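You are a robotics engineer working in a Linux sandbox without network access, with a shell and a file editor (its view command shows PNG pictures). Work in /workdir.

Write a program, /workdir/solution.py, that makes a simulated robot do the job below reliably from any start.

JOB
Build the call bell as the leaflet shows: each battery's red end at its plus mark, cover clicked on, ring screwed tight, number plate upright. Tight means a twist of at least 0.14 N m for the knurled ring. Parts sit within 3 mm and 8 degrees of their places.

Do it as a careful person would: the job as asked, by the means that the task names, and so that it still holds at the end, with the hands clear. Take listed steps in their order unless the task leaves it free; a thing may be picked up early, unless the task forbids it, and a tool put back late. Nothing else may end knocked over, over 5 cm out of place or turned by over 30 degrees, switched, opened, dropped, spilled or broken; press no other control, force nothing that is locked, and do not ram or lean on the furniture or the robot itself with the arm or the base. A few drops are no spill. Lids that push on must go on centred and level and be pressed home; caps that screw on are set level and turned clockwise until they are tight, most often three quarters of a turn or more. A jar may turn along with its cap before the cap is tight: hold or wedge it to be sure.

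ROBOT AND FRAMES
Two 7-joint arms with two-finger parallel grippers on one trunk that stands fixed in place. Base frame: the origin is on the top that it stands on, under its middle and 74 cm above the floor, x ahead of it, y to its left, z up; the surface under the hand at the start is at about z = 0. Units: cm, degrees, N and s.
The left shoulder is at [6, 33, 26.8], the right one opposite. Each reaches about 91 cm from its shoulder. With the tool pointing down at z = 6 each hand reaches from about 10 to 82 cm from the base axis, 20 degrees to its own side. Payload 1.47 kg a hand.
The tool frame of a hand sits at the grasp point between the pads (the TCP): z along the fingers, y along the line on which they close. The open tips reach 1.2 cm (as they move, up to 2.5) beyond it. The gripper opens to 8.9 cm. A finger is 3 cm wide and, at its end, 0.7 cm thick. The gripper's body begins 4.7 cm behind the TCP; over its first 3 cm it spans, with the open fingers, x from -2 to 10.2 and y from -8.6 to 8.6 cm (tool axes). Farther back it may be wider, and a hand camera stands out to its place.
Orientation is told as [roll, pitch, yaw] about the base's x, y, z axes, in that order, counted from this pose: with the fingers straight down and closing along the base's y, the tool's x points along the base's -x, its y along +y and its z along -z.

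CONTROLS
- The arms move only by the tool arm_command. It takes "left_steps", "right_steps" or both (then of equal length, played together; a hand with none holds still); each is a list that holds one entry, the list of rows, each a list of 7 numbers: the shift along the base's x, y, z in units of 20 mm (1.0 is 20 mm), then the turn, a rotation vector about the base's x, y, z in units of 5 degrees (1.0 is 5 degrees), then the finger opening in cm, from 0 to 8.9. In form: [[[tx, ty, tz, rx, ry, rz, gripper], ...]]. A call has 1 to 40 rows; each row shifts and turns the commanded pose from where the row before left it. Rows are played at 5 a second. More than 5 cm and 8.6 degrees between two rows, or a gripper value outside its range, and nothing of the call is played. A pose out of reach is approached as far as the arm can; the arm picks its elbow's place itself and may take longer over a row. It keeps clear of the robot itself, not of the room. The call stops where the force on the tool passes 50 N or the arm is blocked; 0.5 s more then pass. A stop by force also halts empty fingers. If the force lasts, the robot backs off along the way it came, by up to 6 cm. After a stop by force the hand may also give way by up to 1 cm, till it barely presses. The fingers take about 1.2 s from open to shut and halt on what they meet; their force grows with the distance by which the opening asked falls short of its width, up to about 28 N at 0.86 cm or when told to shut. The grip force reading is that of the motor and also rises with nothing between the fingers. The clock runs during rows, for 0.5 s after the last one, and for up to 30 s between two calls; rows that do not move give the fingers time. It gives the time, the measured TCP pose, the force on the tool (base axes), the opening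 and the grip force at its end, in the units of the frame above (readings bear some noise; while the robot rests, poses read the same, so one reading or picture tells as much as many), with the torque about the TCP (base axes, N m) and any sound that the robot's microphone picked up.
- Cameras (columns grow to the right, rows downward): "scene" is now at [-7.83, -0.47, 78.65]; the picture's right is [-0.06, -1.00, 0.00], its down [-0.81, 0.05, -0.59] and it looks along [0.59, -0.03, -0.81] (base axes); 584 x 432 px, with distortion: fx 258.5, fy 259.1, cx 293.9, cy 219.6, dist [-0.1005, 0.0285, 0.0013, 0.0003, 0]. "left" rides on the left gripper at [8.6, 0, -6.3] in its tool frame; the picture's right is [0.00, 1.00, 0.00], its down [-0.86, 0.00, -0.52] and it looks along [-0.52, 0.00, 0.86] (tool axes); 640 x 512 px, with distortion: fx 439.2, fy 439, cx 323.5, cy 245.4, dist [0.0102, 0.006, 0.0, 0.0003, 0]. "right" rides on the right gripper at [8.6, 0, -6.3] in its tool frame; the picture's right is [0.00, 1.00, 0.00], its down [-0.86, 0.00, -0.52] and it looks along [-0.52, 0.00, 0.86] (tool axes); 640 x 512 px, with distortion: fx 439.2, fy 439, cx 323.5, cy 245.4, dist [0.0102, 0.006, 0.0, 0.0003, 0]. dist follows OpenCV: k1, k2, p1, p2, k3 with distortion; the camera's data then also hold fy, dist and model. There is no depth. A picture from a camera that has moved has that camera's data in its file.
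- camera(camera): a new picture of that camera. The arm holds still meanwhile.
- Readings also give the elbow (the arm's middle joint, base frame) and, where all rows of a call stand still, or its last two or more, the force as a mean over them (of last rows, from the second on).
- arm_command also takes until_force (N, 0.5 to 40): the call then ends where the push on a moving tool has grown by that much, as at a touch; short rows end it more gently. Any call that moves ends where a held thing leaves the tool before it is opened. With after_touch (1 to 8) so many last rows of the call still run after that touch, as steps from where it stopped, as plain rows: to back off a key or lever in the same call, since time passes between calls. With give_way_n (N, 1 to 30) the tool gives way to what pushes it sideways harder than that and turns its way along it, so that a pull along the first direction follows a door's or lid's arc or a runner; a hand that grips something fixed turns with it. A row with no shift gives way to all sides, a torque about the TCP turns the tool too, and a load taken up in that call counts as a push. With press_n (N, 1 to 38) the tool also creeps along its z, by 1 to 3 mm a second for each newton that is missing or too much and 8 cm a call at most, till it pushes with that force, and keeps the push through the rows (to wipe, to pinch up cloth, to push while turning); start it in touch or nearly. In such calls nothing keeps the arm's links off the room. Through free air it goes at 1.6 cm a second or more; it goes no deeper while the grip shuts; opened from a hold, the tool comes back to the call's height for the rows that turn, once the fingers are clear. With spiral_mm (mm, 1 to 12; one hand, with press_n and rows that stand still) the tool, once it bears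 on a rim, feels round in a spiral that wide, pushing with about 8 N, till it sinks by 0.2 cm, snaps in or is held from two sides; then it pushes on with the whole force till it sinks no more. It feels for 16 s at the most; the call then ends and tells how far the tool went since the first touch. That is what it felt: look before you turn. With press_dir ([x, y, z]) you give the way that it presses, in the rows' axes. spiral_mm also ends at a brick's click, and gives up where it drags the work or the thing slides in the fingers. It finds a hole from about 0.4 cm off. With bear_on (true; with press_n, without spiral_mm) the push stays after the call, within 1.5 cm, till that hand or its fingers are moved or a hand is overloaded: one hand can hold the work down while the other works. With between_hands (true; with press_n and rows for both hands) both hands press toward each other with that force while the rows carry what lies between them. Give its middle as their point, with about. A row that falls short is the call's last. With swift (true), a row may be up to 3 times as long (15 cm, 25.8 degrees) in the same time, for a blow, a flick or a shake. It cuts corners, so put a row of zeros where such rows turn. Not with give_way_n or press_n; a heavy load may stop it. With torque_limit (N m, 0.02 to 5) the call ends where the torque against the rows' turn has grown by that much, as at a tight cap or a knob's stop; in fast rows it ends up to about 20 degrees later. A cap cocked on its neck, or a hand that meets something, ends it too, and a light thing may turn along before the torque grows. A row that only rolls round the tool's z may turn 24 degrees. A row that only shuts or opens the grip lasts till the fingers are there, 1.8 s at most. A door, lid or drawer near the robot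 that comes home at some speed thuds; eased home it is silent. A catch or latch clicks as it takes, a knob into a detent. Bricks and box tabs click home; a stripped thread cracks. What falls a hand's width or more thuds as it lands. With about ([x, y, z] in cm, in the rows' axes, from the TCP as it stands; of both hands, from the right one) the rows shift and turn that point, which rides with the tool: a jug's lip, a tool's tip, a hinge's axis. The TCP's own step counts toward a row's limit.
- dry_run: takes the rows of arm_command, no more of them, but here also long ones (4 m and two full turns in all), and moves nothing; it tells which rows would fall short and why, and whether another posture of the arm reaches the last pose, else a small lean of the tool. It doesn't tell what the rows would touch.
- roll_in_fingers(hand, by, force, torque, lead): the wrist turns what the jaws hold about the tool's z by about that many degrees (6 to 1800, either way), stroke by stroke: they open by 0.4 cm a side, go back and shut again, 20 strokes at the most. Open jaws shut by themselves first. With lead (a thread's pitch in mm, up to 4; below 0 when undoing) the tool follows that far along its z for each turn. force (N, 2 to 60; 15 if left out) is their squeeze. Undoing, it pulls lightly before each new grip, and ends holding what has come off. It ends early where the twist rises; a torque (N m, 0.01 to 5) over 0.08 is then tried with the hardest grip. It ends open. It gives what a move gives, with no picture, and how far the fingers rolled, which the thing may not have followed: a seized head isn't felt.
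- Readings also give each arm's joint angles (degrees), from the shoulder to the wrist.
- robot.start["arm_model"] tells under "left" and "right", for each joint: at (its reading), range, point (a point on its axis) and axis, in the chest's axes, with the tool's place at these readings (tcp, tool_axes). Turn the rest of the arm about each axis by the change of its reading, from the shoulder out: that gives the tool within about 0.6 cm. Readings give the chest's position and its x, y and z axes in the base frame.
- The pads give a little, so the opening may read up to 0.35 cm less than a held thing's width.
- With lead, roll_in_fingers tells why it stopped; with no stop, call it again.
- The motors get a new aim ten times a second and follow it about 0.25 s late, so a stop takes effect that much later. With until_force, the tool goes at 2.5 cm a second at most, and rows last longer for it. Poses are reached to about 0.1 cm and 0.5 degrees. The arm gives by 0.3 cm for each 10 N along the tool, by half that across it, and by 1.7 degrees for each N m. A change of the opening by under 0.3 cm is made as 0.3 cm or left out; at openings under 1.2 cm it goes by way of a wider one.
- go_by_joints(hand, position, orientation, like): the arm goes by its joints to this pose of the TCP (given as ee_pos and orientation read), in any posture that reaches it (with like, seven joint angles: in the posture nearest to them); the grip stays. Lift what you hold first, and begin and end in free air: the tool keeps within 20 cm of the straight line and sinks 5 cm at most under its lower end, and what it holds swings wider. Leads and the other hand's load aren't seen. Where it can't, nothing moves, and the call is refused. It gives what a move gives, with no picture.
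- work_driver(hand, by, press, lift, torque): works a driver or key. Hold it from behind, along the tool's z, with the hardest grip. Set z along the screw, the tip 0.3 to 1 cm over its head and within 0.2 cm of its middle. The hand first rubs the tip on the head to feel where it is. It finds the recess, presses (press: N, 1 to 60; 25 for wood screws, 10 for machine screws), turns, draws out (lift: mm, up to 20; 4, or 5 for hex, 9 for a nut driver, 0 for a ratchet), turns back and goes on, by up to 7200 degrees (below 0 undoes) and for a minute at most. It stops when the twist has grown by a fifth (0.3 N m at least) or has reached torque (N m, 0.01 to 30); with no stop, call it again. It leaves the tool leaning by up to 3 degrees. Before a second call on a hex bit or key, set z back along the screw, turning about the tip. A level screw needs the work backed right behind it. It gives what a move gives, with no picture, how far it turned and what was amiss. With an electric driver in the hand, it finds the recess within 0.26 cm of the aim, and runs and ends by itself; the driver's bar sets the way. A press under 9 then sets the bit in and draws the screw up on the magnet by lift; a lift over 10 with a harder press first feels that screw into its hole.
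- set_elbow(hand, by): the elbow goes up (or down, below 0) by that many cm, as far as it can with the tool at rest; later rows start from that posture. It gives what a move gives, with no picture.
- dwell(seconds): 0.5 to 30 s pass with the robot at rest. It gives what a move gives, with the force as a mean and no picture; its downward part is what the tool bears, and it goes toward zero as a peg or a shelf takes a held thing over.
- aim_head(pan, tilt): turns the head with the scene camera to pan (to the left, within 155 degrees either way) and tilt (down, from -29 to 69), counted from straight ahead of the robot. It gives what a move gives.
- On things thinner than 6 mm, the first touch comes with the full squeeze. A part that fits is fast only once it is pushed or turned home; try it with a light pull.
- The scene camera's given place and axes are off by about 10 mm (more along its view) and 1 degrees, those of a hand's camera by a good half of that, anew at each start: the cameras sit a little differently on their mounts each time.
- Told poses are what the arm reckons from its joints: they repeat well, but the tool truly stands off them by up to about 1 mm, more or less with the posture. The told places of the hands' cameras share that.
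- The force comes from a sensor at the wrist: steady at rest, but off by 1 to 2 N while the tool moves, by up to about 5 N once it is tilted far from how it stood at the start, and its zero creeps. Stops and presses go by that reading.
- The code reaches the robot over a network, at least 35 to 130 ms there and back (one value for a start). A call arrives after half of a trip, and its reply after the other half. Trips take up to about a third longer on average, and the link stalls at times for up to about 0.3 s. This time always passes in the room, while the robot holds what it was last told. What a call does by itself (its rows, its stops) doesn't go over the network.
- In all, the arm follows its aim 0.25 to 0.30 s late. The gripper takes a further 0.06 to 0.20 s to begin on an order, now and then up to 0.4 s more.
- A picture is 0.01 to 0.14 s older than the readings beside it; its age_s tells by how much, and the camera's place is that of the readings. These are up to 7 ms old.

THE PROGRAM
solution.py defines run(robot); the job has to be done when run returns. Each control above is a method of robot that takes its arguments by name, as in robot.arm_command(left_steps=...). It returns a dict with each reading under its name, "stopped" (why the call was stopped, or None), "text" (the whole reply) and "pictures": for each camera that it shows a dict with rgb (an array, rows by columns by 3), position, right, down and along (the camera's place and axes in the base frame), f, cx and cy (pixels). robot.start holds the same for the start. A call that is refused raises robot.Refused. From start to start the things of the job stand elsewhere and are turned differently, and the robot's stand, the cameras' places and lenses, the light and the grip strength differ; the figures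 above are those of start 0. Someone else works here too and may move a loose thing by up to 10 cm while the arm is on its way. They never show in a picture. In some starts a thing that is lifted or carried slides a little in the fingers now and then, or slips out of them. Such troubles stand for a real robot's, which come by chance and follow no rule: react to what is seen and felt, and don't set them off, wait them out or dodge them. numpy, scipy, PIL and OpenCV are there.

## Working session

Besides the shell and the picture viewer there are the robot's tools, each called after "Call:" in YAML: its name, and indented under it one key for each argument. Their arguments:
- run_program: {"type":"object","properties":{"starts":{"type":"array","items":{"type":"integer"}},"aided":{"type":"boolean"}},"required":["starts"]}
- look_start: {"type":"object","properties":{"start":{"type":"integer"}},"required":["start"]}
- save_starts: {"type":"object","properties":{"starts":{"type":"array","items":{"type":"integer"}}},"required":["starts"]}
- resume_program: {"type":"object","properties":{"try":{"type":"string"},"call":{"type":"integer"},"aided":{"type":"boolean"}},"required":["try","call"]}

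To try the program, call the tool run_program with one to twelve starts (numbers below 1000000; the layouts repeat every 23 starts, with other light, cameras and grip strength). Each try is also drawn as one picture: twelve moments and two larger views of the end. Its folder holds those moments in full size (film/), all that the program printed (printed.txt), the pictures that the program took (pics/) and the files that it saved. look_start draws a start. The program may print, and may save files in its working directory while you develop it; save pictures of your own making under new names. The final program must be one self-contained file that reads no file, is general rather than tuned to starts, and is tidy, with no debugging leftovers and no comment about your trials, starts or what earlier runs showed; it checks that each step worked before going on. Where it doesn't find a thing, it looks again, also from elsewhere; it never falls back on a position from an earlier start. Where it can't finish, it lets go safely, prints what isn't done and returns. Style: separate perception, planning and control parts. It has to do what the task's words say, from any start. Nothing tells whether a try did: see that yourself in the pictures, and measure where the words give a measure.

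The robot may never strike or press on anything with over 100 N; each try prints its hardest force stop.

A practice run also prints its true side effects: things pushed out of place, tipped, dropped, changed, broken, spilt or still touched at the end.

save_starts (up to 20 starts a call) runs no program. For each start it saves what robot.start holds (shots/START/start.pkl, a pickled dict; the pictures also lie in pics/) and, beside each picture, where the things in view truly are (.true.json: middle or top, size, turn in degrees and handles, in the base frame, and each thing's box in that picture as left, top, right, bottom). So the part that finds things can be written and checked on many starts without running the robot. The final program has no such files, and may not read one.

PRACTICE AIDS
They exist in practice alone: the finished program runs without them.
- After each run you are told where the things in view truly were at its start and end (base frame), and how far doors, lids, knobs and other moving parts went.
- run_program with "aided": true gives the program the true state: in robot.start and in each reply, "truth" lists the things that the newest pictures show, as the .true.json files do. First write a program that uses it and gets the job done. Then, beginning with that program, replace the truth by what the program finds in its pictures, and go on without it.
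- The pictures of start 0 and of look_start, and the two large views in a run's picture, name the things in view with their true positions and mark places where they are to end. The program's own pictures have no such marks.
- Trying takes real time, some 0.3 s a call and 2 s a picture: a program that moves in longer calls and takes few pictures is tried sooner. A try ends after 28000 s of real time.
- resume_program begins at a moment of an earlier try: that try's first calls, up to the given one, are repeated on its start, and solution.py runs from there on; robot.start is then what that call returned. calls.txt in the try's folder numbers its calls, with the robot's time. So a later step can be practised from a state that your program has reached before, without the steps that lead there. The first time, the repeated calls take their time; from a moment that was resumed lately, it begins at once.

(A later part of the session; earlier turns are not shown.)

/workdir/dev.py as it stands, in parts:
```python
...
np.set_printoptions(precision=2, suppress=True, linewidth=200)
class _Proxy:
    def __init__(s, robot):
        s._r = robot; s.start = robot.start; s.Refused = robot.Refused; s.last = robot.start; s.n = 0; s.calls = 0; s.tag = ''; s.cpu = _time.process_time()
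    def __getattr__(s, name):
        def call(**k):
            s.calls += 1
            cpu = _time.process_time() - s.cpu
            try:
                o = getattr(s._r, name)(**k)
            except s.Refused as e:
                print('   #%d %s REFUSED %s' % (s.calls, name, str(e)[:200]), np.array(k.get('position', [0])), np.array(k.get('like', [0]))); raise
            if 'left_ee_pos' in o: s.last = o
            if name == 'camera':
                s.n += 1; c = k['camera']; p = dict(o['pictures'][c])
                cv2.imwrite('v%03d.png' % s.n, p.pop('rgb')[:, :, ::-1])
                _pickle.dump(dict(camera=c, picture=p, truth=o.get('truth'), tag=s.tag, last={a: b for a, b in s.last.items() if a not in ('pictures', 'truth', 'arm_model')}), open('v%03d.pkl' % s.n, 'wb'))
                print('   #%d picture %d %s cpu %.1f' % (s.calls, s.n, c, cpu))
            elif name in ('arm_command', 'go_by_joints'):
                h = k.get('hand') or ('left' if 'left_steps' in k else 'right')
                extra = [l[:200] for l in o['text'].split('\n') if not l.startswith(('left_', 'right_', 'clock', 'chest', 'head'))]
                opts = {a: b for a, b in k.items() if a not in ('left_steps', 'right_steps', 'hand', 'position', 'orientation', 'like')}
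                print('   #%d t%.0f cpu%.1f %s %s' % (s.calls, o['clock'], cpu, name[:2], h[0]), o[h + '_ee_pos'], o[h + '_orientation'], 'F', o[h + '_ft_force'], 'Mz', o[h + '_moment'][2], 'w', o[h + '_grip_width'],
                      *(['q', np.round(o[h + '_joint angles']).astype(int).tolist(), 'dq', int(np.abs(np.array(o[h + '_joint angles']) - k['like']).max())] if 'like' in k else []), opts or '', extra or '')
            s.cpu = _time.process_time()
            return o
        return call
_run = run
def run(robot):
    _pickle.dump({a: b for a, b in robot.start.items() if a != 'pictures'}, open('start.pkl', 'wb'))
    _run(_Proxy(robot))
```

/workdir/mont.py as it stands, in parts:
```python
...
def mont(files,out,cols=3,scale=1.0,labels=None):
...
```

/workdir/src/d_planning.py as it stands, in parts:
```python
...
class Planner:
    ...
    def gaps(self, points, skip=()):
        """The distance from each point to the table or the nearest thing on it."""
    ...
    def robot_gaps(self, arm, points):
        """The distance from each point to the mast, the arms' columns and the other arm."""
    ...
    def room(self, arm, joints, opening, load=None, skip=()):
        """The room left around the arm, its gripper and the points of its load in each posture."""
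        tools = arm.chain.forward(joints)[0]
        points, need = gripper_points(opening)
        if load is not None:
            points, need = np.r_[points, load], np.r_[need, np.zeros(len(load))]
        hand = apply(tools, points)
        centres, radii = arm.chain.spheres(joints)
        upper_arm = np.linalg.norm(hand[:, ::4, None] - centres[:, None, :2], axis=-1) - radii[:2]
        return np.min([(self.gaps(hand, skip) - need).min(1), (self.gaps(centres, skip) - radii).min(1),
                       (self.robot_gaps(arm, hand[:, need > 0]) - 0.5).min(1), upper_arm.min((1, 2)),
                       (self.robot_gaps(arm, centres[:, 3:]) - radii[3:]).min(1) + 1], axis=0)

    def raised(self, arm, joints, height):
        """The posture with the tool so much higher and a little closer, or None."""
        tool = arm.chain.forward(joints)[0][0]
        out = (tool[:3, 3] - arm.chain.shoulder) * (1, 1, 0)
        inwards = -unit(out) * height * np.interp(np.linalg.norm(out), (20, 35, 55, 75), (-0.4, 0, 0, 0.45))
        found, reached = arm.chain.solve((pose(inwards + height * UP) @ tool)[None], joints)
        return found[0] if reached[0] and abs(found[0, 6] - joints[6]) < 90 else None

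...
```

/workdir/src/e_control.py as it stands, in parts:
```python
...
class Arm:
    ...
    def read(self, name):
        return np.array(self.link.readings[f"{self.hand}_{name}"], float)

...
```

Call:
run_program:
  starts: [5,7,14]
  aided: true

```text
start 5: the program ran to its end; ended at 92 s after 64 calls; force stops 0; side effects: none; picture: runs/015_start5/film.png
truly, at the start (base frame, cm): call bell foot middle [20.5, -2.7, 1.4], turned 128.0 degrees; bell battery middle [12.5, -23.0, 0.7], turned -149.0 degrees; bell battery middle [16.4, -34.3, 0.7], turned -98.0 degrees; radio module middle [20.9, 17.1, 2.1], turned 23.0 degrees; bell button middle [32.9, 26.4, 1.8], turned 108.0 degrees; table number plate middle [35.5, 17.9, 4.0], turned -92.0 degrees; battery cover middle [30.9, -24.2, 2.1], turned 20.0 degrees; knurled ring middle [29.0, 18.1, 2.1], turned -92.0 degrees; call bell leaflet middle [52.3, -0.2, 13.3], turned -81.0 degrees; bell parts board middle [28.0, 18.1, 1.0], turned -92.0 degrees; battery board middle [26.7, -20.4, 0.9], turned -92.0 degrees; red uniform t-shirt middle [39.7, 44.1, 4.0], its own corners (two of the hem, then the upper outer ends) [[27.8, 44.6, 0.6], [40.7, 45.3, 0.2], [29.6, 33.1, 0.9], [31.3, 50.9, 0.1]], the middle of its top edge [51.1, 41.2, 0.5], 13% lying open
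truly, at the end (base frame, cm): call bell foot middle [20.5, -2.7, 1.4], turned 128.0 degrees; bell battery middle [12.5, -23.0, 0.7], turned -149.0 degrees; bell battery middle [16.4, -34.3, 0.7], turned -98.0 degrees; radio module middle [20.9, 17.1, 2.1], turned 23.0 degrees; bell button middle [32.9, 26.4, 1.8], turned 108.0 degrees; table number plate middle [35.5, 17.9, 4.0], turned -92.0 degrees; battery cover middle [30.9, -24.2, 2.1], turned 20.0 degrees; knurled ring middle [29.0, 18.1, 2.1], turned -92.0 degrees; battery board middle [26.7, -20.4, 0.9], turned -92.0 degrees; call bell leaflet middle [52.3, -0.2, 13.3], turned -81.0 degrees; red uniform t-shirt middle [39.7, 44.1, 4.0], its own corners (two of the hem, then the upper outer ends) [[27.8, 44.6, 0.6], [40.7, 45.3, 0.2], [29.6, 33.1, 0.9], [31.3, 50.9, 0.1]], the middle of its top edge [51.1, 41.2, 0.5], 13% lying open; bell parts board middle [28.0, 18.1, 1.0], turned -92.0 degrees
go l [36.2, 17.9, 26.56] [-0.1, 0.1, -135.1] F [-0.2, 0.0, 0.2] Mz 0.0 w 8.88 q [26, -27, 0, 136, 0, 71, 71] dq 0  
   #39 t61 cpu0.0 go l [35.77, 18.13, 15.56] [-0.2, 0.1, -135.1] F [-0.2, -0.1, 0.0] Mz 0.01 w 8.88 q [28, -21, -1, 150, -1, 51, 72] dq 1  
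   #40 picture 16 left cpu 0.0
   #41 t62 cpu0.2 go l [29.23, 18.24, 13.65] [0.0, 0.0, -150.1] F [0.0, 0.1, 0.4] Mz 0.01 w 8.88 q [31, -33, 1, 162, 1, 50, 62] dq 1  
   #42 picture 17 left cpu 0.0
   #43 t65 cpu0.2 go l [30.48, 15.55, 13.3] [0.0, -13.1, 119.9] F [-0.3, -0.1, 0.3] Mz -0.01 w 8.88 q [38, -15, 0, 148, -5, 60, -18] dq 0  
   #44 picture 18 left cpu 0.0
   #45 t66 cpu0.2 go l [31.68, 14.73, 24.29] [0.0, -12.9, 120.1] F [-0.1, -0.2, 0.0] Mz 0.0 w 8.88 q [38, -21, 1, 134, -4, 79, -20] dq 0  
   #46 t69 cpu0.0 go l [27.96, 36.01, 37.99] [0.2, -0.2, -89.7] F [-0.1, -0.2, 0.1] Mz 0.01 w 8.88 q [-9, -48, 1, 130, 1, 98, 81] dq 1  
   #47 t71 cpu0.1 go r [32.44, -21.68, 42.32] [0.1, 11.2, 165.0] F [0.1, 0.0, 0.3] Mz -0.01 w 8.88 q [30, -40, 0, 121, -8, 91, 44] dq 1  
   #48 picture 19 right cpu 0.0
   #49 t73 cpu0.3 go r [22.57, 1.01, 14.01] [0.1, -13.2, -120.0] F [0.0, -0.1, 0.5] Mz -0.03 w 8.88 q [60, 0, 4, 131, 1, 63, 3] dq 3  
   #50 picture 20 right cpu 0.0
   #51 t75 cpu0.3 go r [17.51, 0.31, 14.05] [0.0, -12.9, -45.0] F [0.2, 0.2, 0.3] Mz -0.03 w 8.88 q [74, -10, 3, 143, -13, 55, -50] dq 3  
   #52 picture 21 right cpu 0.0
no route
   #53 t77 cpu0.5 go r [22.02, -8.38, 13.38] [0.0, 30.9, -74.9] F [0.0, 0.4, 0.6] Mz 0.05 w 8.88 q [45, -38, -2, 172, 44, 39, -95] dq 0  
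   #54 picture 22 right cpu 0.0
   #55 t80 cpu0.2 go r [16.82, -4.76, 13.97] [-0.2, -13.1, 30.2] F [0.2, 0.0, 0.3] Mz 0.01 w 8.88 q [73, -34, 0, 166, -14, 40, -126] dq 0  
   #56 picture 23 right cpu 0.0
no route
no route
no route
no route
FAILED
   #57 t84 cpu2.6 go r [18.22, -23.01, 10.84] [0.2, 30.9, -0.1] F [0.2, 0.2, 0.5] Mz -0.01 w 8.88 q [24, -28, -1, 164, 12, 73, -164] dq 0  
   #58 picture 24 right cpu 0.0
   #59 t85 cpu0.3 go r [18.23, -23.0, 10.83] [0.1, 30.9, 0.0] F [0.0, 0.0, 0.3] Mz -0.02 w 8.88 q [24, -28, -1, 164, 12, 73, -163] dq 0  
   #60 picture 25 right cpu 0.0
   #61 t87 cpu0.2 go r [33.39, -24.8, 13.42] [0.1, 14.8, -14.9] F [0.0, 0.0, 0.3] Mz 0.0 w 8.88 q [13, -18, -1, 150, 7, 61, -158] dq 1  
   #62 picture 26 right cpu 0.0
   #63 t92 cpu0.2 go r [32.43, -21.68, 13.3] [-0.2, -13.0, -119.8] F [0.0, 0.2, 0.3] Mz -0.02 w 8.88 q [27, -19, 1, 151, -8, 59, -28] dq 0  
   #64 picture 27 right cpu 0.0
FAILED
FAILED

start 7: the program ran to its end; ended at 71 s after 54 calls; force stops 0; side effects: none; picture: runs/015_start7/film.png
truly, at the start (base frame, cm): call bell foot middle [49.9, 9.8, 1.4], turned -90.0 degrees; bell battery middle [35.8, 16.5, 1.7], turned -79.0 degrees; bell battery middle [19.1, 26.2, 0.7], turned 132.0 degrees; radio module middle [60.2, 4.6, 1.7], turned 141.0 degrees; bell button middle [79.1, 14.2, 1.4], turned 79.0 degrees; table number plate middle [69.7, 5.9, 4.0], turned -179.0 degrees; battery cover middle [24.8, 4.9, 2.1], turned 25.0 degrees; knurled ring middle [62.2, 13.3, 2.1], turned -104.0 degrees; call bell leaflet middle [47.6, -11.2, 13.3], turned -176.0 degrees; battery board middle [30.5, 10.8, 0.9], turned -180.0 degrees; bell parts board middle [69.5, 13.4, 1.0], turned -179.0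 degrees
truly, at the end (base frame, cm): call bell foot middle [49.9, 9.8, 1.4], turned -90.0 degrees; bell battery middle [35.8, 16.5, 1.7], turned -79.0 degrees; bell battery middle [19.1, 26.2, 0.7], turned 132.0 degrees; radio module middle [60.2, 4.6, 1.7], turned 141.0 degrees; bell button middle [79.1, 14.2, 1.4], turned 79.0 degrees; table number plate middle [69.7, 5.9, 4.0], turned -179.0 degrees; battery cover middle [24.8, 4.9, 2.1], turned 25.0 degrees; knurled ring middle [62.2, 13.3, 2.1], turned -104.0 degrees; bell parts board middle [69.5, 13.4, 1.0], turned -179.0 degrees; call bell leaflet middle [47.6, -11.2, 13.3], turned -176.0 degrees; battery board middle [30.5, 10.8, 0.9], turned -180.0 degrees; red uniform t-shirt middle [96.2, 3.1, 4.0], its own corners (two of the hem, then the upper outer ends) [[96.0, 15.0, 0.6], [97.3, 2.2, 0.2], [84.6, 12.6, 0.9], [102.4, 11.8, 0.1]], the middle of its top edge [93.8, -8.5, 0.5], 13% lying open
 2  
   #26 picture 11 left cpu 0.0
   #27 t42 cpu0.2 go l [37.94, 18.57, 12.95] [0.0, -12.9, -135.0] F [-0.1, 0.0, 0.3] Mz 0.0 w 8.88 q [19, -10, -1, 145, 14, 52, 54] dq 1  
   #28 picture 12 left cpu 0.0
   #29 t44 cpu0.2 go l [22.04, 26.25, 11.88] [-0.1, -12.9, -180.0] F [0.0, 0.0, 0.2] Mz 0.0 w 8.88 q [18, -46, 0, 171, 4, 67, 16] dq 0  
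   #30 picture 13 left cpu 0.0
   #31 t46 cpu0.2 go l [19.88, 23.35, 11.96] [0.1, -13.0, 104.7] F [-0.2, 0.2, 0.1] Mz -0.01 w 8.88 q [44, -50, 0, 173, -7, 68, -28] dq 0  
   #32 picture 14 left cpu 0.0
   #33 t47 cpu0.2 go l [24.75, 4.58, 13.72] [0.1, -0.3, 74.8] F [-0.4, 0.0, 0.1] Mz 0.0 w 8.88 q [56, -17, 1, 151, 0, 47, -49] dq 1  
   #34 picture 15 left cpu 0.0
   #35 t50 cpu0.3 go l [21.88, 4.9, 13.38] [-0.2, -12.9, -0.1] F [0.0, 0.2, -0.3] Mz -0.01 w 8.88 q [66, -25, 1, 159, -18, 41, -101] dq 0  
   #36 picture 16 left cpu 0.0
   #37 t51 cpu0.2 go l [22.27, 4.23, 24.43] [-0.1, -13.0, -0.2] F [-0.1, 0.7, -0.1] Mz -0.02 w 8.88 q [67, -33, 1, 146, -13, 62, -107] dq 0  
   #38 t54 cpu0.0 go l [57.9, 7.34, 23.8] [-0.1, 15.1, 120.0] F [0.1, 0.1, -0.3] Mz 0.0 w 8.88 q [24, 12, -1, 105, 11, 52, -43] dq 1  
   #39 t56 cpu0.0 go l [58.9, 6.92, 12.82] [-0.1, 15.1, 120.0] F [-0.4, 0.1, 0.1] Mz 0.02 w 8.88 q [23, 21, 1, 110, 14, 37, -46] dq 0  
   #40 picture 17 left cpu 0.0
   #41 t59 cpu0.2 go l [62.25, 6.66, 12.61] [0.0, -12.8, -134.7] F [0.1, 0.2, 0.3] Mz -0.01 w 8.88 q [21, 39, 0, 78, 12, 69, 61] dq 0  
   #42 picture 18 left cpu 0.0
   #43 t60 cpu0.2 go l [76.51, 13.54, 12.64] [0.2, 14.8, -164.8] F [-0.3, 0.0, 0.1] Mz 0.0 w 8.88 q [18, 50, -2, 64, -8, 54, 37] dq 0  
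   #44 picture 19 left cpu 0.0
   #45 t63 cpu0.1 go l [77.63, 16.71, 12.67] [-0.2, -12.8, -59.7] F [0.0, 0.1, 0.0] Mz 0.0 w 8.88 q [10, 57, -1, 50, 12, 65, 126] dq 2  
   #46 picture 20 left cpu 0.0
   #47 t65 cpu0.1 go l [69.61, 6.15, 15.63] [-0.1, -0.2, -75.1] F [-0.1, -0.1, -0.1] Mz -0.01 w 8.88 q [24, 52, -3, 51, 3, 77, 127] dq 3  
   #48 picture 21 left cpu 0.0
   #49 t68 cpu0.1 go l [70.01, 5.87, 15.65] [0.0, -0.2, -179.9] F [-0.1, 0.3, -0.1] Mz 0.0 w 8.88 q [22, 54, 3, 47, -3, 79, 24] dq 3  
   #50 picture 22 left cpu 0.0
   #51 t69 cpu0.2 go l [65.15, 13.29, 13.44] [0.1, -12.9, -179.9] F [-0.2, 0.2, 0.4] Mz 0.01 w 8.88 q [16, 48, 1, 61, 3, 84, 16] dq 0  
   #52 picture 23 left cpu 0.0
   #53 t71 cpu0.2 go l [62.95, 10.45, 13.32] [0.0, -13.1, 104.8] F [0.1, -0.1, 0.1] Mz -0.01 w 8.88 q [25, 40, 0, 75, -10, 74, -46] dq 0  
   #54 picture 24 left cpu 0.0

start 14: the program ran to its end; ended at 69 s after 50 calls; force stops 0; side effects: none; picture: runs/015_start14/film.png
truly, at the start (base frame, cm): call bell foot middle [26.4, 24.9, 1.4], turned 65.0 degrees; bell battery middle [6.7, 20.1, 1.7], turned -137.0 degrees; bell battery middle [2.0, 13.2, 1.7], turned -4.0 degrees; radio module middle [30.6, 40.7, 2.1], turned 177.0 degrees; bell button middle [40.9, 50.3, 1.8], turned -60.0 degrees; table number plate middle [45.8, 32.4, 4.0], turned -141.0 degrees; battery cover middle [14.6, 9.7, 2.1], turned 16.0 degrees; knurled ring middle [41.7, 37.4, 2.1], turned -141.0 degrees; call bell leaflet middle [41.9, 4.9, 13.3], turned -137.0 degrees; bell parts board middle [41.0, 38.2, 1.0], turned -141.0 degrees; red uniform t-shirt middle [68.4, 46.4, 4.0], its own corners (two of the hem, then the upper outer ends) [[61.0, 55.7, 0.6],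 [69.9, 46.4, 0.2], [53.4, 46.8, 0.9], [68.0, 57.1, 0.1]], the middle of its top edge [73.6, 35.8, 0.5], 13% lying open
truly, at the end (base frame, cm): call bell foot middle [26.4, 24.9, 1.4], turned 65.0 degrees; bell battery middle [6.7, 20.1, 1.7], turned -137.0 degrees; bell battery middle [2.0, 13.2, 1.7], turned -4.0 degrees; radio module middle [30.6, 40.7, 2.1], turned 177.0 degrees; bell button middle [40.9, 50.3, 1.8], turned -60.0 degrees; table number plate middle [45.8, 32.4, 4.0], turned -141.0 degrees; battery cover middle [14.6, 9.7, 2.1], turned 16.0 degrees; knurled ring middle [41.7, 37.4, 2.1], turned -141.0 degrees; bell parts board middle [41.0, 38.2, 1.0], turned -141.0 degrees; red uniform t-shirt middle [68.4, 46.4, 4.0], its own corners (two of the hem, then the upper outer ends) [[61.0, 55.7, 0.6], [69.9, 46.4, 0.2], [53.4, 46.8, 0.9], [68.0, 57.1, 0.1]], the middle of its top edge [73.6, 35.8, 0.5], 13% lying open; call bell leaflet middle [41.9, 4.9, 13.3], turned -137.0 degrees; battery board middle [8.3, 14.8, 0.9], turned -137.0 degrees
1, 159, -9, 62, -35] dq 1  
   #23 picture 9 left cpu 0.0
   #24 t35 cpu0.2 go l [24.33, 21.29, 14.06] [0.1, -13.1, 59.8] F [0.5, 0.1, 0.1] Mz 0.02 w 8.88 q [44, -47, 0, 170, -14, 62, -68] dq 0  
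   #25 picture 10 left cpu 0.0
   #26 t38 cpu0.2 go l [6.63, 17.29, 12.92] [0.0, -12.8, 89.7] F [0.5, -0.1, -0.2] Mz 0.01 w 8.88 q [87, -52, 2, 172, 1, 73, -3] dq 1  
   #27 picture 11 left cpu 0.0
no route
no route
no route
   #28 t40 cpu1.6 go l [8.19, 17.57, 12.9] [0.2, -12.9, 120.2] F [0.2, -0.5, 0.0] Mz 0.0 w 8.88 q [77, -53, -1, 172, 4, 73, 16] dq 0  
   #29 picture 12 left cpu 0.0
no route
no route
no route
no route
FAILED
no route
no route
no route
no route
FAILED
   #30 t46 cpu4.0 go l [14.84, 9.47, 13.71] [0.2, -0.3, 135.1] F [0.0, 0.2, 0.5] Mz 0.01 w 8.88 q [68, -39, 1, 166, 1, 53, 24] dq 1  
   #31 picture 13 left cpu 0.0
   #32 t48 cpu0.2 go l [16.72, 11.77, 13.35] [0.1, -13.2, -134.8] F [-0.8, -0.6, -0.5] Mz 0.02 w 8.88 q [51, -46, 2, 171, 18, 54, 87] dq 2  
   #33 picture 14 left cpu 0.0
   #34 t50 cpu0.2 go l [31.89, 38.43, 13.15] [0.0, 14.6, -60.0] F [0.2, -0.9, -0.1] Mz 0.0 w 8.88 q [-3, -28, 0, 160, -15, 56, 127] dq 0  
   #35 picture 15 left cpu 0.0
   #36 t54 cpu0.2 go l [33.12, 42.24, 13.07] [0.2, -13.1, -150.2] F [-0.6, -0.4, 0.0] Mz 0.01 w 8.88 q [-19, -17, -1, 150, 2, 60, 8] dq 1  
   #37 picture 16 left cpu 0.0
   #38 t56 cpu0.2 go l [41.19, 50.4, 13.39] [0.1, -0.1, -150.0] F [-0.1, 0.0, 0.0] Mz 0.01 w 8.88 q [-22, -7, -4, 141, -1, 46, 4] dq 4  
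   #39 picture 17 left cpu 0.0
   #40 t59 cpu0.2 go l [39.42, 52.8, 13.02] [-0.2, -12.9, -59.8] F [-0.6, 0.6, 0.0] Mz 0.02 w 8.88 q [-29, -6, -7, 141, 16, 48, 72] dq 8  
   #41 picture 18 left cpu 0.0
   #42 t61 cpu0.2 go l [45.72, 32.81, 15.59] [-0.1, -0.1, -89.9] F [0.0, 0.1, 0.0] Mz 0.0 w 8.88 q [-1, -8, 1, 138, 0, 50, 90] dq 1  
   #43 picture 19 left cpu 0.0
   #44 t64 cpu0.2 go l [48.7, 32.44, 20.22] [-0.3, -12.9, -179.9] F [-0.3, -0.7, -0.1] Mz -0.02 w 8.88 q [1, 4, 0, 115, 0, 74, 1] dq 0  
   #45 t66 cpu0.0 go l [48.77, 32.38, 15.22] [-0.3, -12.8, -179.8] F [-0.4, -0.6, 0.1] Mz -0.02 w 8.88 q [1, 7, 0, 120, 0, 66, 1] dq 0  
   #46 picture 20 left cpu 0.0
   #47 t67 cpu0.2 go l [44.6, 37.4, 13.33] [-0.2, -12.8, -179.8] F [-0.9, -0.7, -0.5] Mz -0.01 w 8.88 q [-2, 2, -4, 130, -2, 61, -5] dq 3  
   #48 picture 21 left cpu 0.0
   #49 t69 cpu0.2 go l [42.43, 40.28, 13.42] [0.2, -12.9, -104.7] F [-1.0, 0.4, 0.1] Mz 0.04 w 8.88 q [-18, -6, 1, 140, 14, 54, 50] dq 0  
   #50 picture 22 left cpu 0.0
```

```bash
cd /workdir && python3 - <<'EOF'
s=open('src/d_planning.py').read()
a=s.index('        return np.min([(self.gaps(hand, skip) - need).min(1)'); b=s.index('    def raised(')
s=s[:a]+'''        own = np.min([self.robot_gaps(arm, hand).min(1) - 1.0, upper_arm.min((1, 2)),
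                      (self.robot_gaps(arm, centres[:, 3:]) - radii[3:]).min(1) + 1.0], axis=0)
        return np.min([(self.gaps(hand, skip) - need).min(1), (self.gaps(centres, skip) - radii).min(1), 6 * own], axis=0)

'''+s[b:]
open('src/d_planning.py','w').write(s)
s=open('dev.py').read()
s=s.replace("class _Proxy:","""import builtins as _b
_log = None
def print(*a, **k):
    global _log
    if _log is None: _log = open('log.txt', 'w', buffering=1)
    _b.print(*a, file=_log)
    if str(a[0]).startswith(('Not done', 'The call bell')): _b.print(*a)
class _Proxy:""")
s=s.replace("    _run(_Proxy(robot))","""    try:
        _run(_Proxy(robot))
    except Exception:
        import traceback; print(traceback.format_exc()); raise""")
open('dev.py','w').write(s)
EOF
cat src/a_geometry.py src/b_models.py src/d_planning.py src/e_control.py collect.py dev.py > solution.py && python3 -c "import solution"; ls runs/015_start14 runs/015_start14/pics | head -70 | tr '\n' ' '; du -sh runs/015_start14; df -h . | tail -1
```

```text
runs/015_start14: calls.txt film film.png pics printed.txt solution.py start.pkl v001.pkl v001.png v002.pkl v002.png v003.pkl v003.png v004.pkl v004.png v005.pkl v005.png v006.pkl v006.png v007.pkl v007.png v008.pkl v008.png v009.pkl v009.png v010.pkl v010.png v011.pkl v011.png v012.pkl v012.png v013.pkl v013.png v014.pkl v014.png v015.pkl v015.png v016.pkl v016.png v017.pkl v017.png v018.pkl v018.png v019.pkl v019.png v020.pkl v020.png v021.pkl v021.png v022.pkl v022.png  runs/015_start14/pics: 000_left.json 000_left.png 000_right.json 000_right.png 000_scene.json 000_scene.png 007_scene.json 007_scene.png 009_left.json 009_left.png 011_left.json 011_left.png 014_left.json 014_left.png 016_left.json 016_left.png 21M	runs/015_start14
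/dev/vda        252G  1.9G   80G   3% /
```

Call:
run_program:
  starts: [1,2,9,12,13,18,22,24,27]
  aided: true

```text
start 1: the program ran to its end; ended at 66 s after 52 calls; force stops 0; side effects: none; picture: runs/016_start1/film.png
truly, at the start (base frame, cm): call bell foot middle [53.4, 13.1, 1.4], turned -102.0 degrees; bell battery middle [40.9, 15.9, 1.7], turned -98.0 degrees; bell battery middle [22.0, 8.9, 0.7], turned 8.0 degrees; radio module middle [72.5, 22.4, 1.7], turned -56.0 degrees; bell button middle [71.2, 13.1, 1.8], turned -62.0 degrees; table number plate middle [76.8, 4.9, 4.0], turned -173.0 degrees; battery cover middle [37.7, 4.1, 2.1], turned 46.0 degrees; knurled ring middle [78.4, 11.3, 2.1], turned -81.0 degrees; call bell leaflet middle [55.0, -16.9, 13.3], turned -177.0 degrees; battery board middle [34.1, 8.1, 0.9], turned -180.0 degrees
truly, at the end (base frame, cm): call bell foot middle [53.4, 13.1, 1.4], turned -102.0 degrees; bell battery middle [40.9, 15.9, 1.7], turned -98.0 degrees; bell battery middle [22.0, 8.9, 0.7], turned 8.0 degrees; radio module middle [72.5, 22.4, 1.7], turned -56.0 degrees; bell button middle [71.2, 13.1, 1.8], turned -62.0 degrees; table number plate middle [76.8, 4.9, 4.0], turned -173.0 degrees; battery cover middle [37.7, 4.1, 2.1], turned 46.0 degrees; knurled ring middle [78.4, 11.3, 2.1], turned -81.0 degrees; bell parts board middle [75.8, 12.4, 1.0], turned -173.0 degrees; red uniform t-shirt middle [99.7, 4.0, 4.0], its own corners (two of the hem, then the upper outer ends) [[98.5, 15.7, 0.6], [101.0, 3.1, 0.2], [87.3, 12.3, 0.9], [105.2, 13.2, 0.1]], the middle of its top edge [98.5, -7.8, 0.5], 13% lying open; call bell leaflet middle [55.0, -16.9, 13.3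], turned -177.0 degrees; battery board middle [34.1, 8.1, 0.9], turned -180.0 degrees

start 2: the program ran to its end; ended at 98 s after 67 calls; force stops 0; side effects: none; picture: runs/016_start2/film.png
truly, at the start (base frame, cm): call bell foot middle [19.9, 3.1, 1.4], turned -128.0 degrees; bell battery middle [13.6, -8.9, 0.7], turned 132.0 degrees; bell battery middle [17.3, -29.0, 0.7], turned 85.0 degrees; radio module middle [17.0, 22.0, 1.8], turned 7.0 degrees; bell button middle [35.3, 14.5, 1.6], turned -131.0 degrees; table number plate middle [35.0, 23.6, 4.0], turned -95.0 degrees; battery cover middle [27.0, -20.9, 2.1], turned 38.0 degrees; knurled ring middle [25.3, 29.9, 2.1], turned 39.0 degrees; call bell leaflet middle [52.4, 7.5, 13.3], turned -100.0 degrees; bell parts board middle [27.5, 24.3, 1.0], turned -95.0 degrees; battery board middle [26.4, -15.8, 0.9], turned -96.0 degrees
truly, at the end (base frame, cm): call bell foot middle [19.9, 3.1, 1.4], turned -128.0 degrees; bell battery middle [13.6, -8.9, 0.7], turned 132.0 degrees; bell battery middle [17.3, -29.0, 0.7], turned 85.0 degrees; radio module middle [17.0, 22.0, 1.8], turned 7.0 degrees; bell button middle [35.3, 14.5, 1.6], turned -131.0 degrees; table number plate middle [35.0, 23.6, 4.0], turned -95.0 degrees; battery cover middle [27.0, -20.9, 2.1], turned 38.0 degrees; knurled ring middle [25.3, 29.9, 2.1], turned 39.0 degrees; battery board middle [26.4, -15.8, 0.9], turned -96.0 degrees; call bell leaflet middle [52.4, 7.5, 13.3], turned -100.0 degrees; red uniform t-shirt middle [41.0, 48.0, 4.0], its own corners (two of the hem, then the upper outer ends) [[29.2, 49.1, 0.6], [42.1, 49.1, 0.2], [30.3, 37.6, 0.9], [33.1, 55.2, 0.1]], the middle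 of its top edge [52.3, 44.4, 0.5], 13% lying open; bell parts board middle [27.5, 24.3, 1.0], turned -95.0 degrees

start 9: the program ran to its end; ended at 71 s after 53 calls; force stops 0; side effects: none; picture: runs/016_start9/film.png
truly, at the start (base frame, cm): call bell foot middle [46.3, 12.6, 1.4], turned -173.0 degrees; bell battery middle [28.2, 14.1, 1.7], turned 100.0 degrees; bell battery middle [20.0, 15.0, 1.7], turned -87.0 degrees; radio module middle [57.3, 25.9, 2.1], turned -54.0 degrees; bell button middle [63.5, 15.4, 1.8], turned -31.0 degrees; table number plate middle [66.3, 10.0, 4.0], turned -177.0 degrees; battery cover middle [25.1, 3.8, 2.1], turned -117.0 degrees; knurled ring middle [75.0, 14.6, 2.0], turned 90.0 degrees; call bell leaflet middle [45.6, -10.8, 13.3], turned -171.0 degrees; battery board middle [23.5, 12.9, 0.9], turned 180.0 degrees; bell parts board middle [65.9, 17.5, 1.0], turned -177.0 degrees
truly, at the end (base frame, cm): call bell foot middle [46.3, 12.6, 1.4], turned -173.0 degrees; bell battery middle [28.2, 14.1, 1.7], turned 100.0 degrees; bell battery middle [20.0, 15.0, 1.7], turned -87.0 degrees; radio module middle [57.3, 25.9, 2.1], turned -54.0 degrees; bell button middle [63.5, 15.4, 1.8], turned -31.0 degrees; table number plate middle [66.3, 10.0, 4.0], turned -177.0 degrees; battery cover middle [25.1, 3.8, 2.1], turned -117.0 degrees; knurled ring middle [75.0, 14.6, 2.0], turned 90.0 degrees; bell parts board middle [65.9, 17.5, 1.0], turned -177.0 degrees; red uniform t-shirt middle [92.4, 8.1, 4.0], its own corners (two of the hem, then the upper outer ends) [[91.3, 19.9, 0.6], [93.6, 7.3, 0.2], [80.1, 16.7, 0.9], [97.9, 17.2, 0.1]], the middle of its top edge [90.9, -3.7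, 0.5], 13% lying open; call bell leaflet middle [45.6, -10.8, 13.3], turned -171.0 degrees

start 12: the program ran to its end; ended at 65 s after 52 calls; force stops 0; side effects: none; picture: runs/016_start12/film.png
truly, at the start (base frame, cm): call bell foot middle [52.3, 11.1, 1.4], turned 110.0 degrees; bell battery middle [33.0, 15.1, 1.7], turned -145.0 degrees; bell battery middle [26.3, 18.7, 1.7], turned -151.0 degrees; radio module middle [65.7, 12.8, 2.1], turned 19.0 degrees; bell button middle [79.3, -1.2, 1.6], turned 33.0 degrees; table number plate middle [69.9, -4.1, 4.0], turned 174.0 degrees; battery cover middle [35.6, 4.1, 2.1], turned 177.0 degrees; knurled ring middle [64.0, 1.4, 2.1], turned -88.0 degrees; call bell leaflet middle [39.8, -17.4, 13.3], turned 168.0 degrees; battery board middle [30.4, 9.7, 0.9], turned 162.0 degrees
truly, at the end (base frame, cm): call bell foot middle [52.3, 11.1, 1.4], turned 110.0 degrees; bell battery middle [33.0, 15.1, 1.7], turned -145.0 degrees; bell battery middle [26.3, 18.7, 1.7], turned -151.0 degrees; radio module middle [65.7, 12.8, 2.1], turned 19.0 degrees; bell button middle [79.3, -1.2, 1.6], turned 33.0 degrees; table number plate middle [69.9, -4.1, 4.0], turned 174.0 degrees; battery cover middle [35.6, 4.1, 2.1], turned 177.0 degrees; knurled ring middle [64.0, 1.4, 2.1], turned -88.0 degrees; bell parts board middle [70.7, 3.4, 1.0], turned 174.0 degrees; call bell leaflet middle [39.8, -17.4, 13.3], turned 168.0 degrees; red uniform t-shirt middle [95.7, -10.4, 4.0], its own corners (two of the hem, then the upper outer ends) [[97.1, 1.4, 0.6], [96.8, -11.4, 0.2], [85.5, 0.6, 0.9], [103.1, -2.6, 0.1]], the middle of its top edge [91.9, -21.5, 0.5], 13% lying open;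 battery board middle [30.4, 9.7, 0.9], turned 162.0 degrees

start 13: the program ran to its end; ended at 73 s after 55 calls; force stops 0; side effects: none; picture: runs/016_start13/film.png
truly, at the start (base frame, cm): call bell foot middle [50.5, 9.9, 1.4], turned -74.0 degrees; bell battery middle [38.9, 18.9, 1.7], turned 147.0 degrees; bell battery middle [28.7, 13.3, 1.7], turned -125.0 degrees; radio module middle [62.9, 18.9, 1.9], turned -96.0 degrees; bell button middle [62.8, -1.4, 1.6], turned 77.0 degrees; table number plate middle [70.9, 2.7, 4.0], turned -167.0 degrees; battery cover middle [29.8, 3.8, 2.1], turned 37.0 degrees; knurled ring middle [74.9, 11.8, 2.1], turned -58.0 degrees; call bell leaflet middle [54.4, -16.7, 13.3], turned 175.0 degrees; battery board middle [32.0, 11.0, 0.9], turned 175.0 degrees; bell parts board middle [69.2, 10.0, 1.0], turned -167.0 degrees
truly, at the end (base frame, cm): call bell foot middle [50.5, 9.9, 1.4], turned -74.0 degrees; bell battery middle [38.9, 18.9, 1.7], turned 147.0 degrees; bell battery middle [28.7, 13.3, 1.7], turned -125.0 degrees; radio module middle [62.9, 18.9, 1.9], turned -96.0 degrees; bell button middle [62.8, -1.4, 1.6], turned 77.0 degrees; table number plate middle [70.9, 2.7, 4.0], turned -167.0 degrees; battery cover middle [29.8, 3.8, 2.1], turned 37.0 degrees; knurled ring middle [74.9, 11.8, 2.1], turned -58.0 degrees; bell parts board middle [69.2, 10.0, 1.0], turned -167.0 degrees; red uniform t-shirt middle [97.2, -2.0, 4.0], its own corners (two of the hem, then the upper outer ends) [[97.2, 9.9, 0.6], [98.4, -2.9, 0.2], [85.8, 7.7, 0.9], [103.6, 6.6, 0.1]], the middle of its top edge [94.7, -13.5, 0.5], 13% lying open; call bell leaflet middle [54.4, -16.7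, 13.3], turned 175.0 degrees; battery board middle [32.0, 11.0, 0.9], turned 175.0 degrees

start 18: the program ran to its end; ended at 75 s after 59 calls; force stops 0; side effects: none; picture: runs/016_start18/film.png
truly, at the start (base frame, cm): call bell foot middle [28.4, 22.6, 1.4], turned 36.0 degrees; bell battery middle [13.0, 21.6, 0.7], turned 97.0 degrees; bell battery middle [4.7, 9.3, 1.7], turned 171.0 degrees; radio module middle [40.2, 28.8, 2.1], turned -44.0 degrees; bell button middle [55.8, 31.0, 1.8], turned -67.0 degrees; table number plate middle [49.1, 28.3, 4.0], turned -143.0 degrees; battery cover middle [18.6, 0.5, 2.1], turned 60.0 degrees; knurled ring middle [48.5, 38.5, 2.1], turned -110.0 degrees; call bell leaflet middle [48.3, 1.7, 13.3], turned -140.0 degrees; bell parts board middle [44.6, 34.3, 1.0], turned -143.0 degrees; red uniform t-shirt middle [72.0, 39.9, 4.0], its own corners (two of the hem, then the upper outer ends) [[64.7, 49.3, 0.6], [73.5, 39.9, 0.2], [57.0, 40.5, 0.9], [71.7, 50.6, 0.1]], the middle of its top edge [77.1, 29.2, 0.5], 13% lying open; battery board middle [13.1, 7.4, 0.9], turned -141.0 degrees
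truly, at the end (base frame, cm): call bell foot middle [28.4, 22.6, 1.4], turned 36.0 degrees; bell battery middle [13.0, 21.6, 0.7], turned 97.0 degrees; bell battery middle [4.7, 9.3, 1.7], turned 171.0 degrees; radio module middle [40.2, 28.8, 2.1], turned -44.0 degrees; bell button middle [55.8, 31.0, 1.8], turned -67.0 degrees; table number plate middle [49.1, 28.3, 4.0], turned -143.0 degrees; battery cover middle [18.6, 0.5, 2.1], turned 60.0 degrees; knurled ring middle [48.5, 38.5, 2.1], turned -110.0 degrees; bell parts board middle [44.6, 34.3, 1.0], turned -143.0 degrees; red uniform t-shirt middle [72.0, 39.9, 4.0], its own corners (two of the hem, then the upper outer ends) [[64.7, 49.3, 0.6], [73.5, 39.9, 0.2], [57.0, 40.5, 0.9], [71.7, 50.6, 0.1]], the middle of its top edge [77.1, 29.2, 0.5], 13% lying open; call bell leaflet middle [48.3, 1.7, 13.3], turned -140.0 degrees

start 22: the program ran to its end; ended at 68 s after 55 calls; force stops 0; side effects: none; picture: runs/016_start22/film.png
truly, at the start (base frame, cm): call bell foot middle [52.3, 12.9, 1.4], turned -94.0 degrees; bell battery middle [35.6, 13.4, 1.7], turned 120.0 degrees; bell battery middle [28.9, 16.7, 1.7], turned 176.0 degrees; radio module middle [65.3, 6.8, 1.9], turned 69.0 degrees; bell button middle [76.1, 24.4, 1.8], turned -121.0 degrees; table number plate middle [74.2, 9.3, 4.0], turned -174.0 degrees; battery cover middle [26.0, 6.0, 2.1], turned -77.0 degrees; knurled ring middle [73.6, 15.8, 2.1], turned -174.0 degrees; call bell leaflet middle [61.3, -11.6, 13.3], turned -175.0 degrees; battery board middle [31.0, 11.5, 0.9], turned 176.0 degrees
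truly, at the end (base frame, cm): call bell foot middle [52.3, 12.9, 1.4], turned -94.0 degrees; bell battery middle [35.6, 13.4, 1.7], turned 120.0 degrees; bell battery middle [28.9, 16.7, 1.7], turned 176.0 degrees; radio module middle [65.3, 6.8, 1.9], turned 69.0 degrees; bell button middle [76.1, 24.4, 1.8], turned -121.0 degrees; table number plate middle [74.2, 9.3, 4.0], turned -174.0 degrees; battery cover middle [26.0, 6.0, 2.1], turned -77.0 degrees; knurled ring middle [73.6, 15.8, 2.1], turned -174.0 degrees; bell parts board middle [73.5, 16.7, 1.0], turned -174.0 degrees; red uniform t-shirt middle [98.5, 5.6, 4.0], its own corners (two of the hem, then the upper outer ends) [[97.8, 17.4, 0.6], [99.7, 4.7, 0.2], [86.5, 14.5, 0.9], [104.3, 14.5, 0.1]], the middle of its top edge [96.6, -6.1, 0.5], 13% lying open; call bell leaflet middle [61.3, -11.6, 13.3], turned -175.0 degrees

start 24: the program ran to its end; ended at 66 s after 52 calls; force stops 0; side effects: none; picture: runs/016_start24/film.png
truly, at the start (base frame, cm): call bell foot middle [53.4, 13.1, 1.4], turned -102.0 degrees; bell battery middle [40.9, 15.9, 1.7], turned -98.0 degrees; bell battery middle [22.0, 8.9, 0.7], turned 8.0 degrees; radio module middle [72.5, 22.4, 1.7], turned -56.0 degrees; bell button middle [71.2, 13.1, 1.8], turned -62.0 degrees; table number plate middle [76.8, 4.9, 4.0], turned -173.0 degrees; battery cover middle [37.7, 4.1, 2.1], turned 46.0 degrees; knurled ring middle [78.4, 11.3, 2.1], turned -81.0 degrees; call bell leaflet middle [55.0, -16.9, 13.3], turned -177.0 degrees; battery board middle [34.1, 8.1, 0.9], turned -180.0 degrees
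truly, at the end (base frame, cm): call bell foot middle [53.4, 13.1, 1.4], turned -102.0 degrees; bell battery middle [40.9, 15.9, 1.7], turned -98.0 degrees; bell battery middle [22.0, 8.9, 0.7], turned 8.0 degrees; radio module middle [72.5, 22.4, 1.7], turned -56.0 degrees; bell button middle [71.2, 13.1, 1.8], turned -62.0 degrees; table number plate middle [76.8, 4.9, 4.0], turned -173.0 degrees; battery cover middle [37.7, 4.1, 2.1], turned 46.0 degrees; knurled ring middle [78.4, 11.3, 2.1], turned -81.0 degrees; bell parts board middle [75.8, 12.4, 1.0], turned -173.0 degrees; red uniform t-shirt middle [99.7, 4.0, 4.0], its own corners (two of the hem, then the upper outer ends) [[98.5, 15.7, 0.6], [101.0, 3.1, 0.2], [87.3, 12.3, 0.9], [105.2, 13.2, 0.1]], the middle of its top edge [98.5, -7.8, 0.5], 13% lying open; call bell leaflet middle [55.0, -16.9, 13.3], turned -177.0 degrees; battery board middle [34.1, 8.1, 0.9], turned -180.0 degrees

start 27: the program ran to its end; ended at 67 s after 52 calls; force stops 0; side effects: none; picture: runs/016_start27/film.png
truly, at the start (base frame, cm): call bell foot middle [39.1, 14.2, 1.4], turned -172.0 degrees; bell battery middle [19.9, 25.5, 0.7], turned -109.0 degrees; bell battery middle [6.8, 3.1, 0.7], turned 59.0 degrees; radio module middle [61.4, 18.5, 2.1], turned 65.0 degrees; bell button middle [67.4, 15.7, 1.5], turned -2.0 degrees; table number plate middle [57.4, 3.9, 4.0], turned 176.0 degrees; battery cover middle [26.0, -0.4, 1.8], turned 96.0 degrees; knurled ring middle [52.7, 11.6, 2.1], turned -91.0 degrees; call bell leaflet middle [39.5, -17.4, 13.3], turned 173.0 degrees; battery board middle [19.4, 8.8, 0.9], turned 180.0 degrees; bell parts board middle [58.0, 11.4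, 1.0], turned 176.0 degrees
truly, at the end (base frame, cm): call bell foot middle [39.1, 14.2, 1.4], turned -172.0 degrees; bell battery middle [19.9, 25.5, 0.7], turned -109.0 degrees; bell battery middle [6.8, 3.1, 0.7], turned 59.0 degrees; radio module middle [61.4, 18.5, 2.1], turned 65.0 degrees; bell button middle [67.4, 15.7, 1.5], turned -2.0 degrees; table number plate middle [57.4, 3.9, 4.0], turned 176.0 degrees; battery cover middle [26.0, -0.4, 1.8], turned 96.0 degrees; knurled ring middle [52.7, 11.6, 2.1], turned -91.0 degrees; bell parts board middle [58.0, 11.4, 1.0], turned 176.0 degrees; call bell leaflet middle [39.5, -17.4, 13.3], turned 173.0 degrees; red uniform t-shirt middle [84.9, -2.5, 4.0], its own corners (two of the hem, then the upper outer ends) [[85.0, 9.4, 0.6], [86.0, -3.4, 0.2], [73.5, 7.3, 0.9], [91.3, 6.1, 0.1]], the middle of its top edge [82.2, -14.0, 0.5], 13% lying open; battery board middle [19.4, 8.8, 0.9], turned 180.0 degrees
```

```bash
cd /workdir; grep -c "no route" runs/016*/log.txt; grep  "REFUSED\|FAILED\|NEW" runs/016*/log.txt | cut -c1-250
```

```text
runs/016_start1/log.txt:0
runs/016_start12/log.txt:0
runs/016_start13/log.txt:0
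runs/016_start18/log.txt:1
runs/016_start2/log.txt:2
runs/016_start22/log.txt:0
runs/016_start24/log.txt:0
runs/016_start27/log.txt:1
runs/016_start9/log.txt:0
runs/016_start1/log.txt:NEW battery board [34.1, 8.1, 0.9]
runs/016_start1/log.txt:NEW bell parts board [75.8, 12.4, 1.0]
runs/016_start1/log.txt:NEW red uniform t-shirt [99.7, 4.0, 4.0]
runs/016_start12/log.txt:NEW battery board [30.4, 9.7, 0.9]
runs/016_start12/log.txt:NEW bell parts board [70.7, 3.4, 1.0]
runs/016_start12/log.txt:NEW red uniform t-shirt [95.7, -10.4, 4.0]
runs/016_start13/log.txt:NEW battery board [32.0, 11.0, 0.9]
runs/016_start13/log.txt:NEW bell parts board [69.2, 10.0, 1.0]
runs/016_start13/log.txt:NEW red uniform t-shirt [97.2, -2.0, 4.0]
runs/016_start18/log.txt:NEW battery board [13.1, 7.4, 0.9]
runs/016_start18/log.txt:NEW call bell leaflet [48.3, 1.7, 13.3]
runs/016_start18/log.txt:NEW red uniform t-shirt [72.0, 39.9, 4.0]
runs/016_start2/log.txt:NEW call bell leaflet [52.4, 7.5, 13.3]
runs/016_start22/log.txt:NEW call bell leaflet [61.3, -11.6, 13.3]
runs/016_start22/log.txt:NEW bell parts board [73.5, 16.7, 1.0]
runs/016_start22/log.txt:NEW red uniform t-shirt [98.5, 5.6, 4.0]
runs/016_start24/log.txt:NEW battery board [34.1, 8.1, 0.9]
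runs/016_start24/log.txt:NEW bell parts board [75.8, 12.4, 1.0]
runs/016_start24/log.txt:NEW red uniform t-shirt [99.7, 4.0, 4.0]
runs/016_start27/log.txt:NEW battery board [19.4, 8.8, 0.9]
runs/016_start27/log.txt:NEW bell parts board [58.0, 11.4, 1.0]
runs/016_start27/log.txt:NEW red uniform t-shirt [84.9, -2.5, 4.0]
runs/016_start9/log.txt:NEW bell parts board [65.9, 17.5, 1.0]
runs/016_start9/log.txt:NEW red uniform t-shirt [92.4, 8.1, 4.0]
```

```bash
cd /workdir && cat > data.py <<'EOF'
import glob,pickle,cv2,numpy as np
RUNS=sorted(glob.glob('runs/015_*')+glob.glob('runs/016_*'),key=lambda r:int(r.split('start')[1]))
def load(run):
    out=[]
    for f in sorted(glob.glob(run+'/v*.pkl')):
        d=pickle.load(open(f,'rb')); d['file']=f[:-4]+'.png'; d['picture']['rgb']=cv2.imread(d['file'])[:,:,::-1].copy(); out.append(d)
    return out
EOF
python3 -c "
from data import *; from mont import mont
A=[];B=[];L=[]
for r in RUNS:
    D=load(r); s=[d for d in D if d['tag']=='survey']; L.append(r.split('start')[1])
    A.append([d for d in D if d['tag']=='ring'][0]['file']); B.append(s[0 if L[-1] in('2','5','14','18') else 3]['file'])
mont(A,'v/a.png',4,.62,L); mont(B,'v/b.png',4,.62,L)
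"
```

```text
(no output)
```

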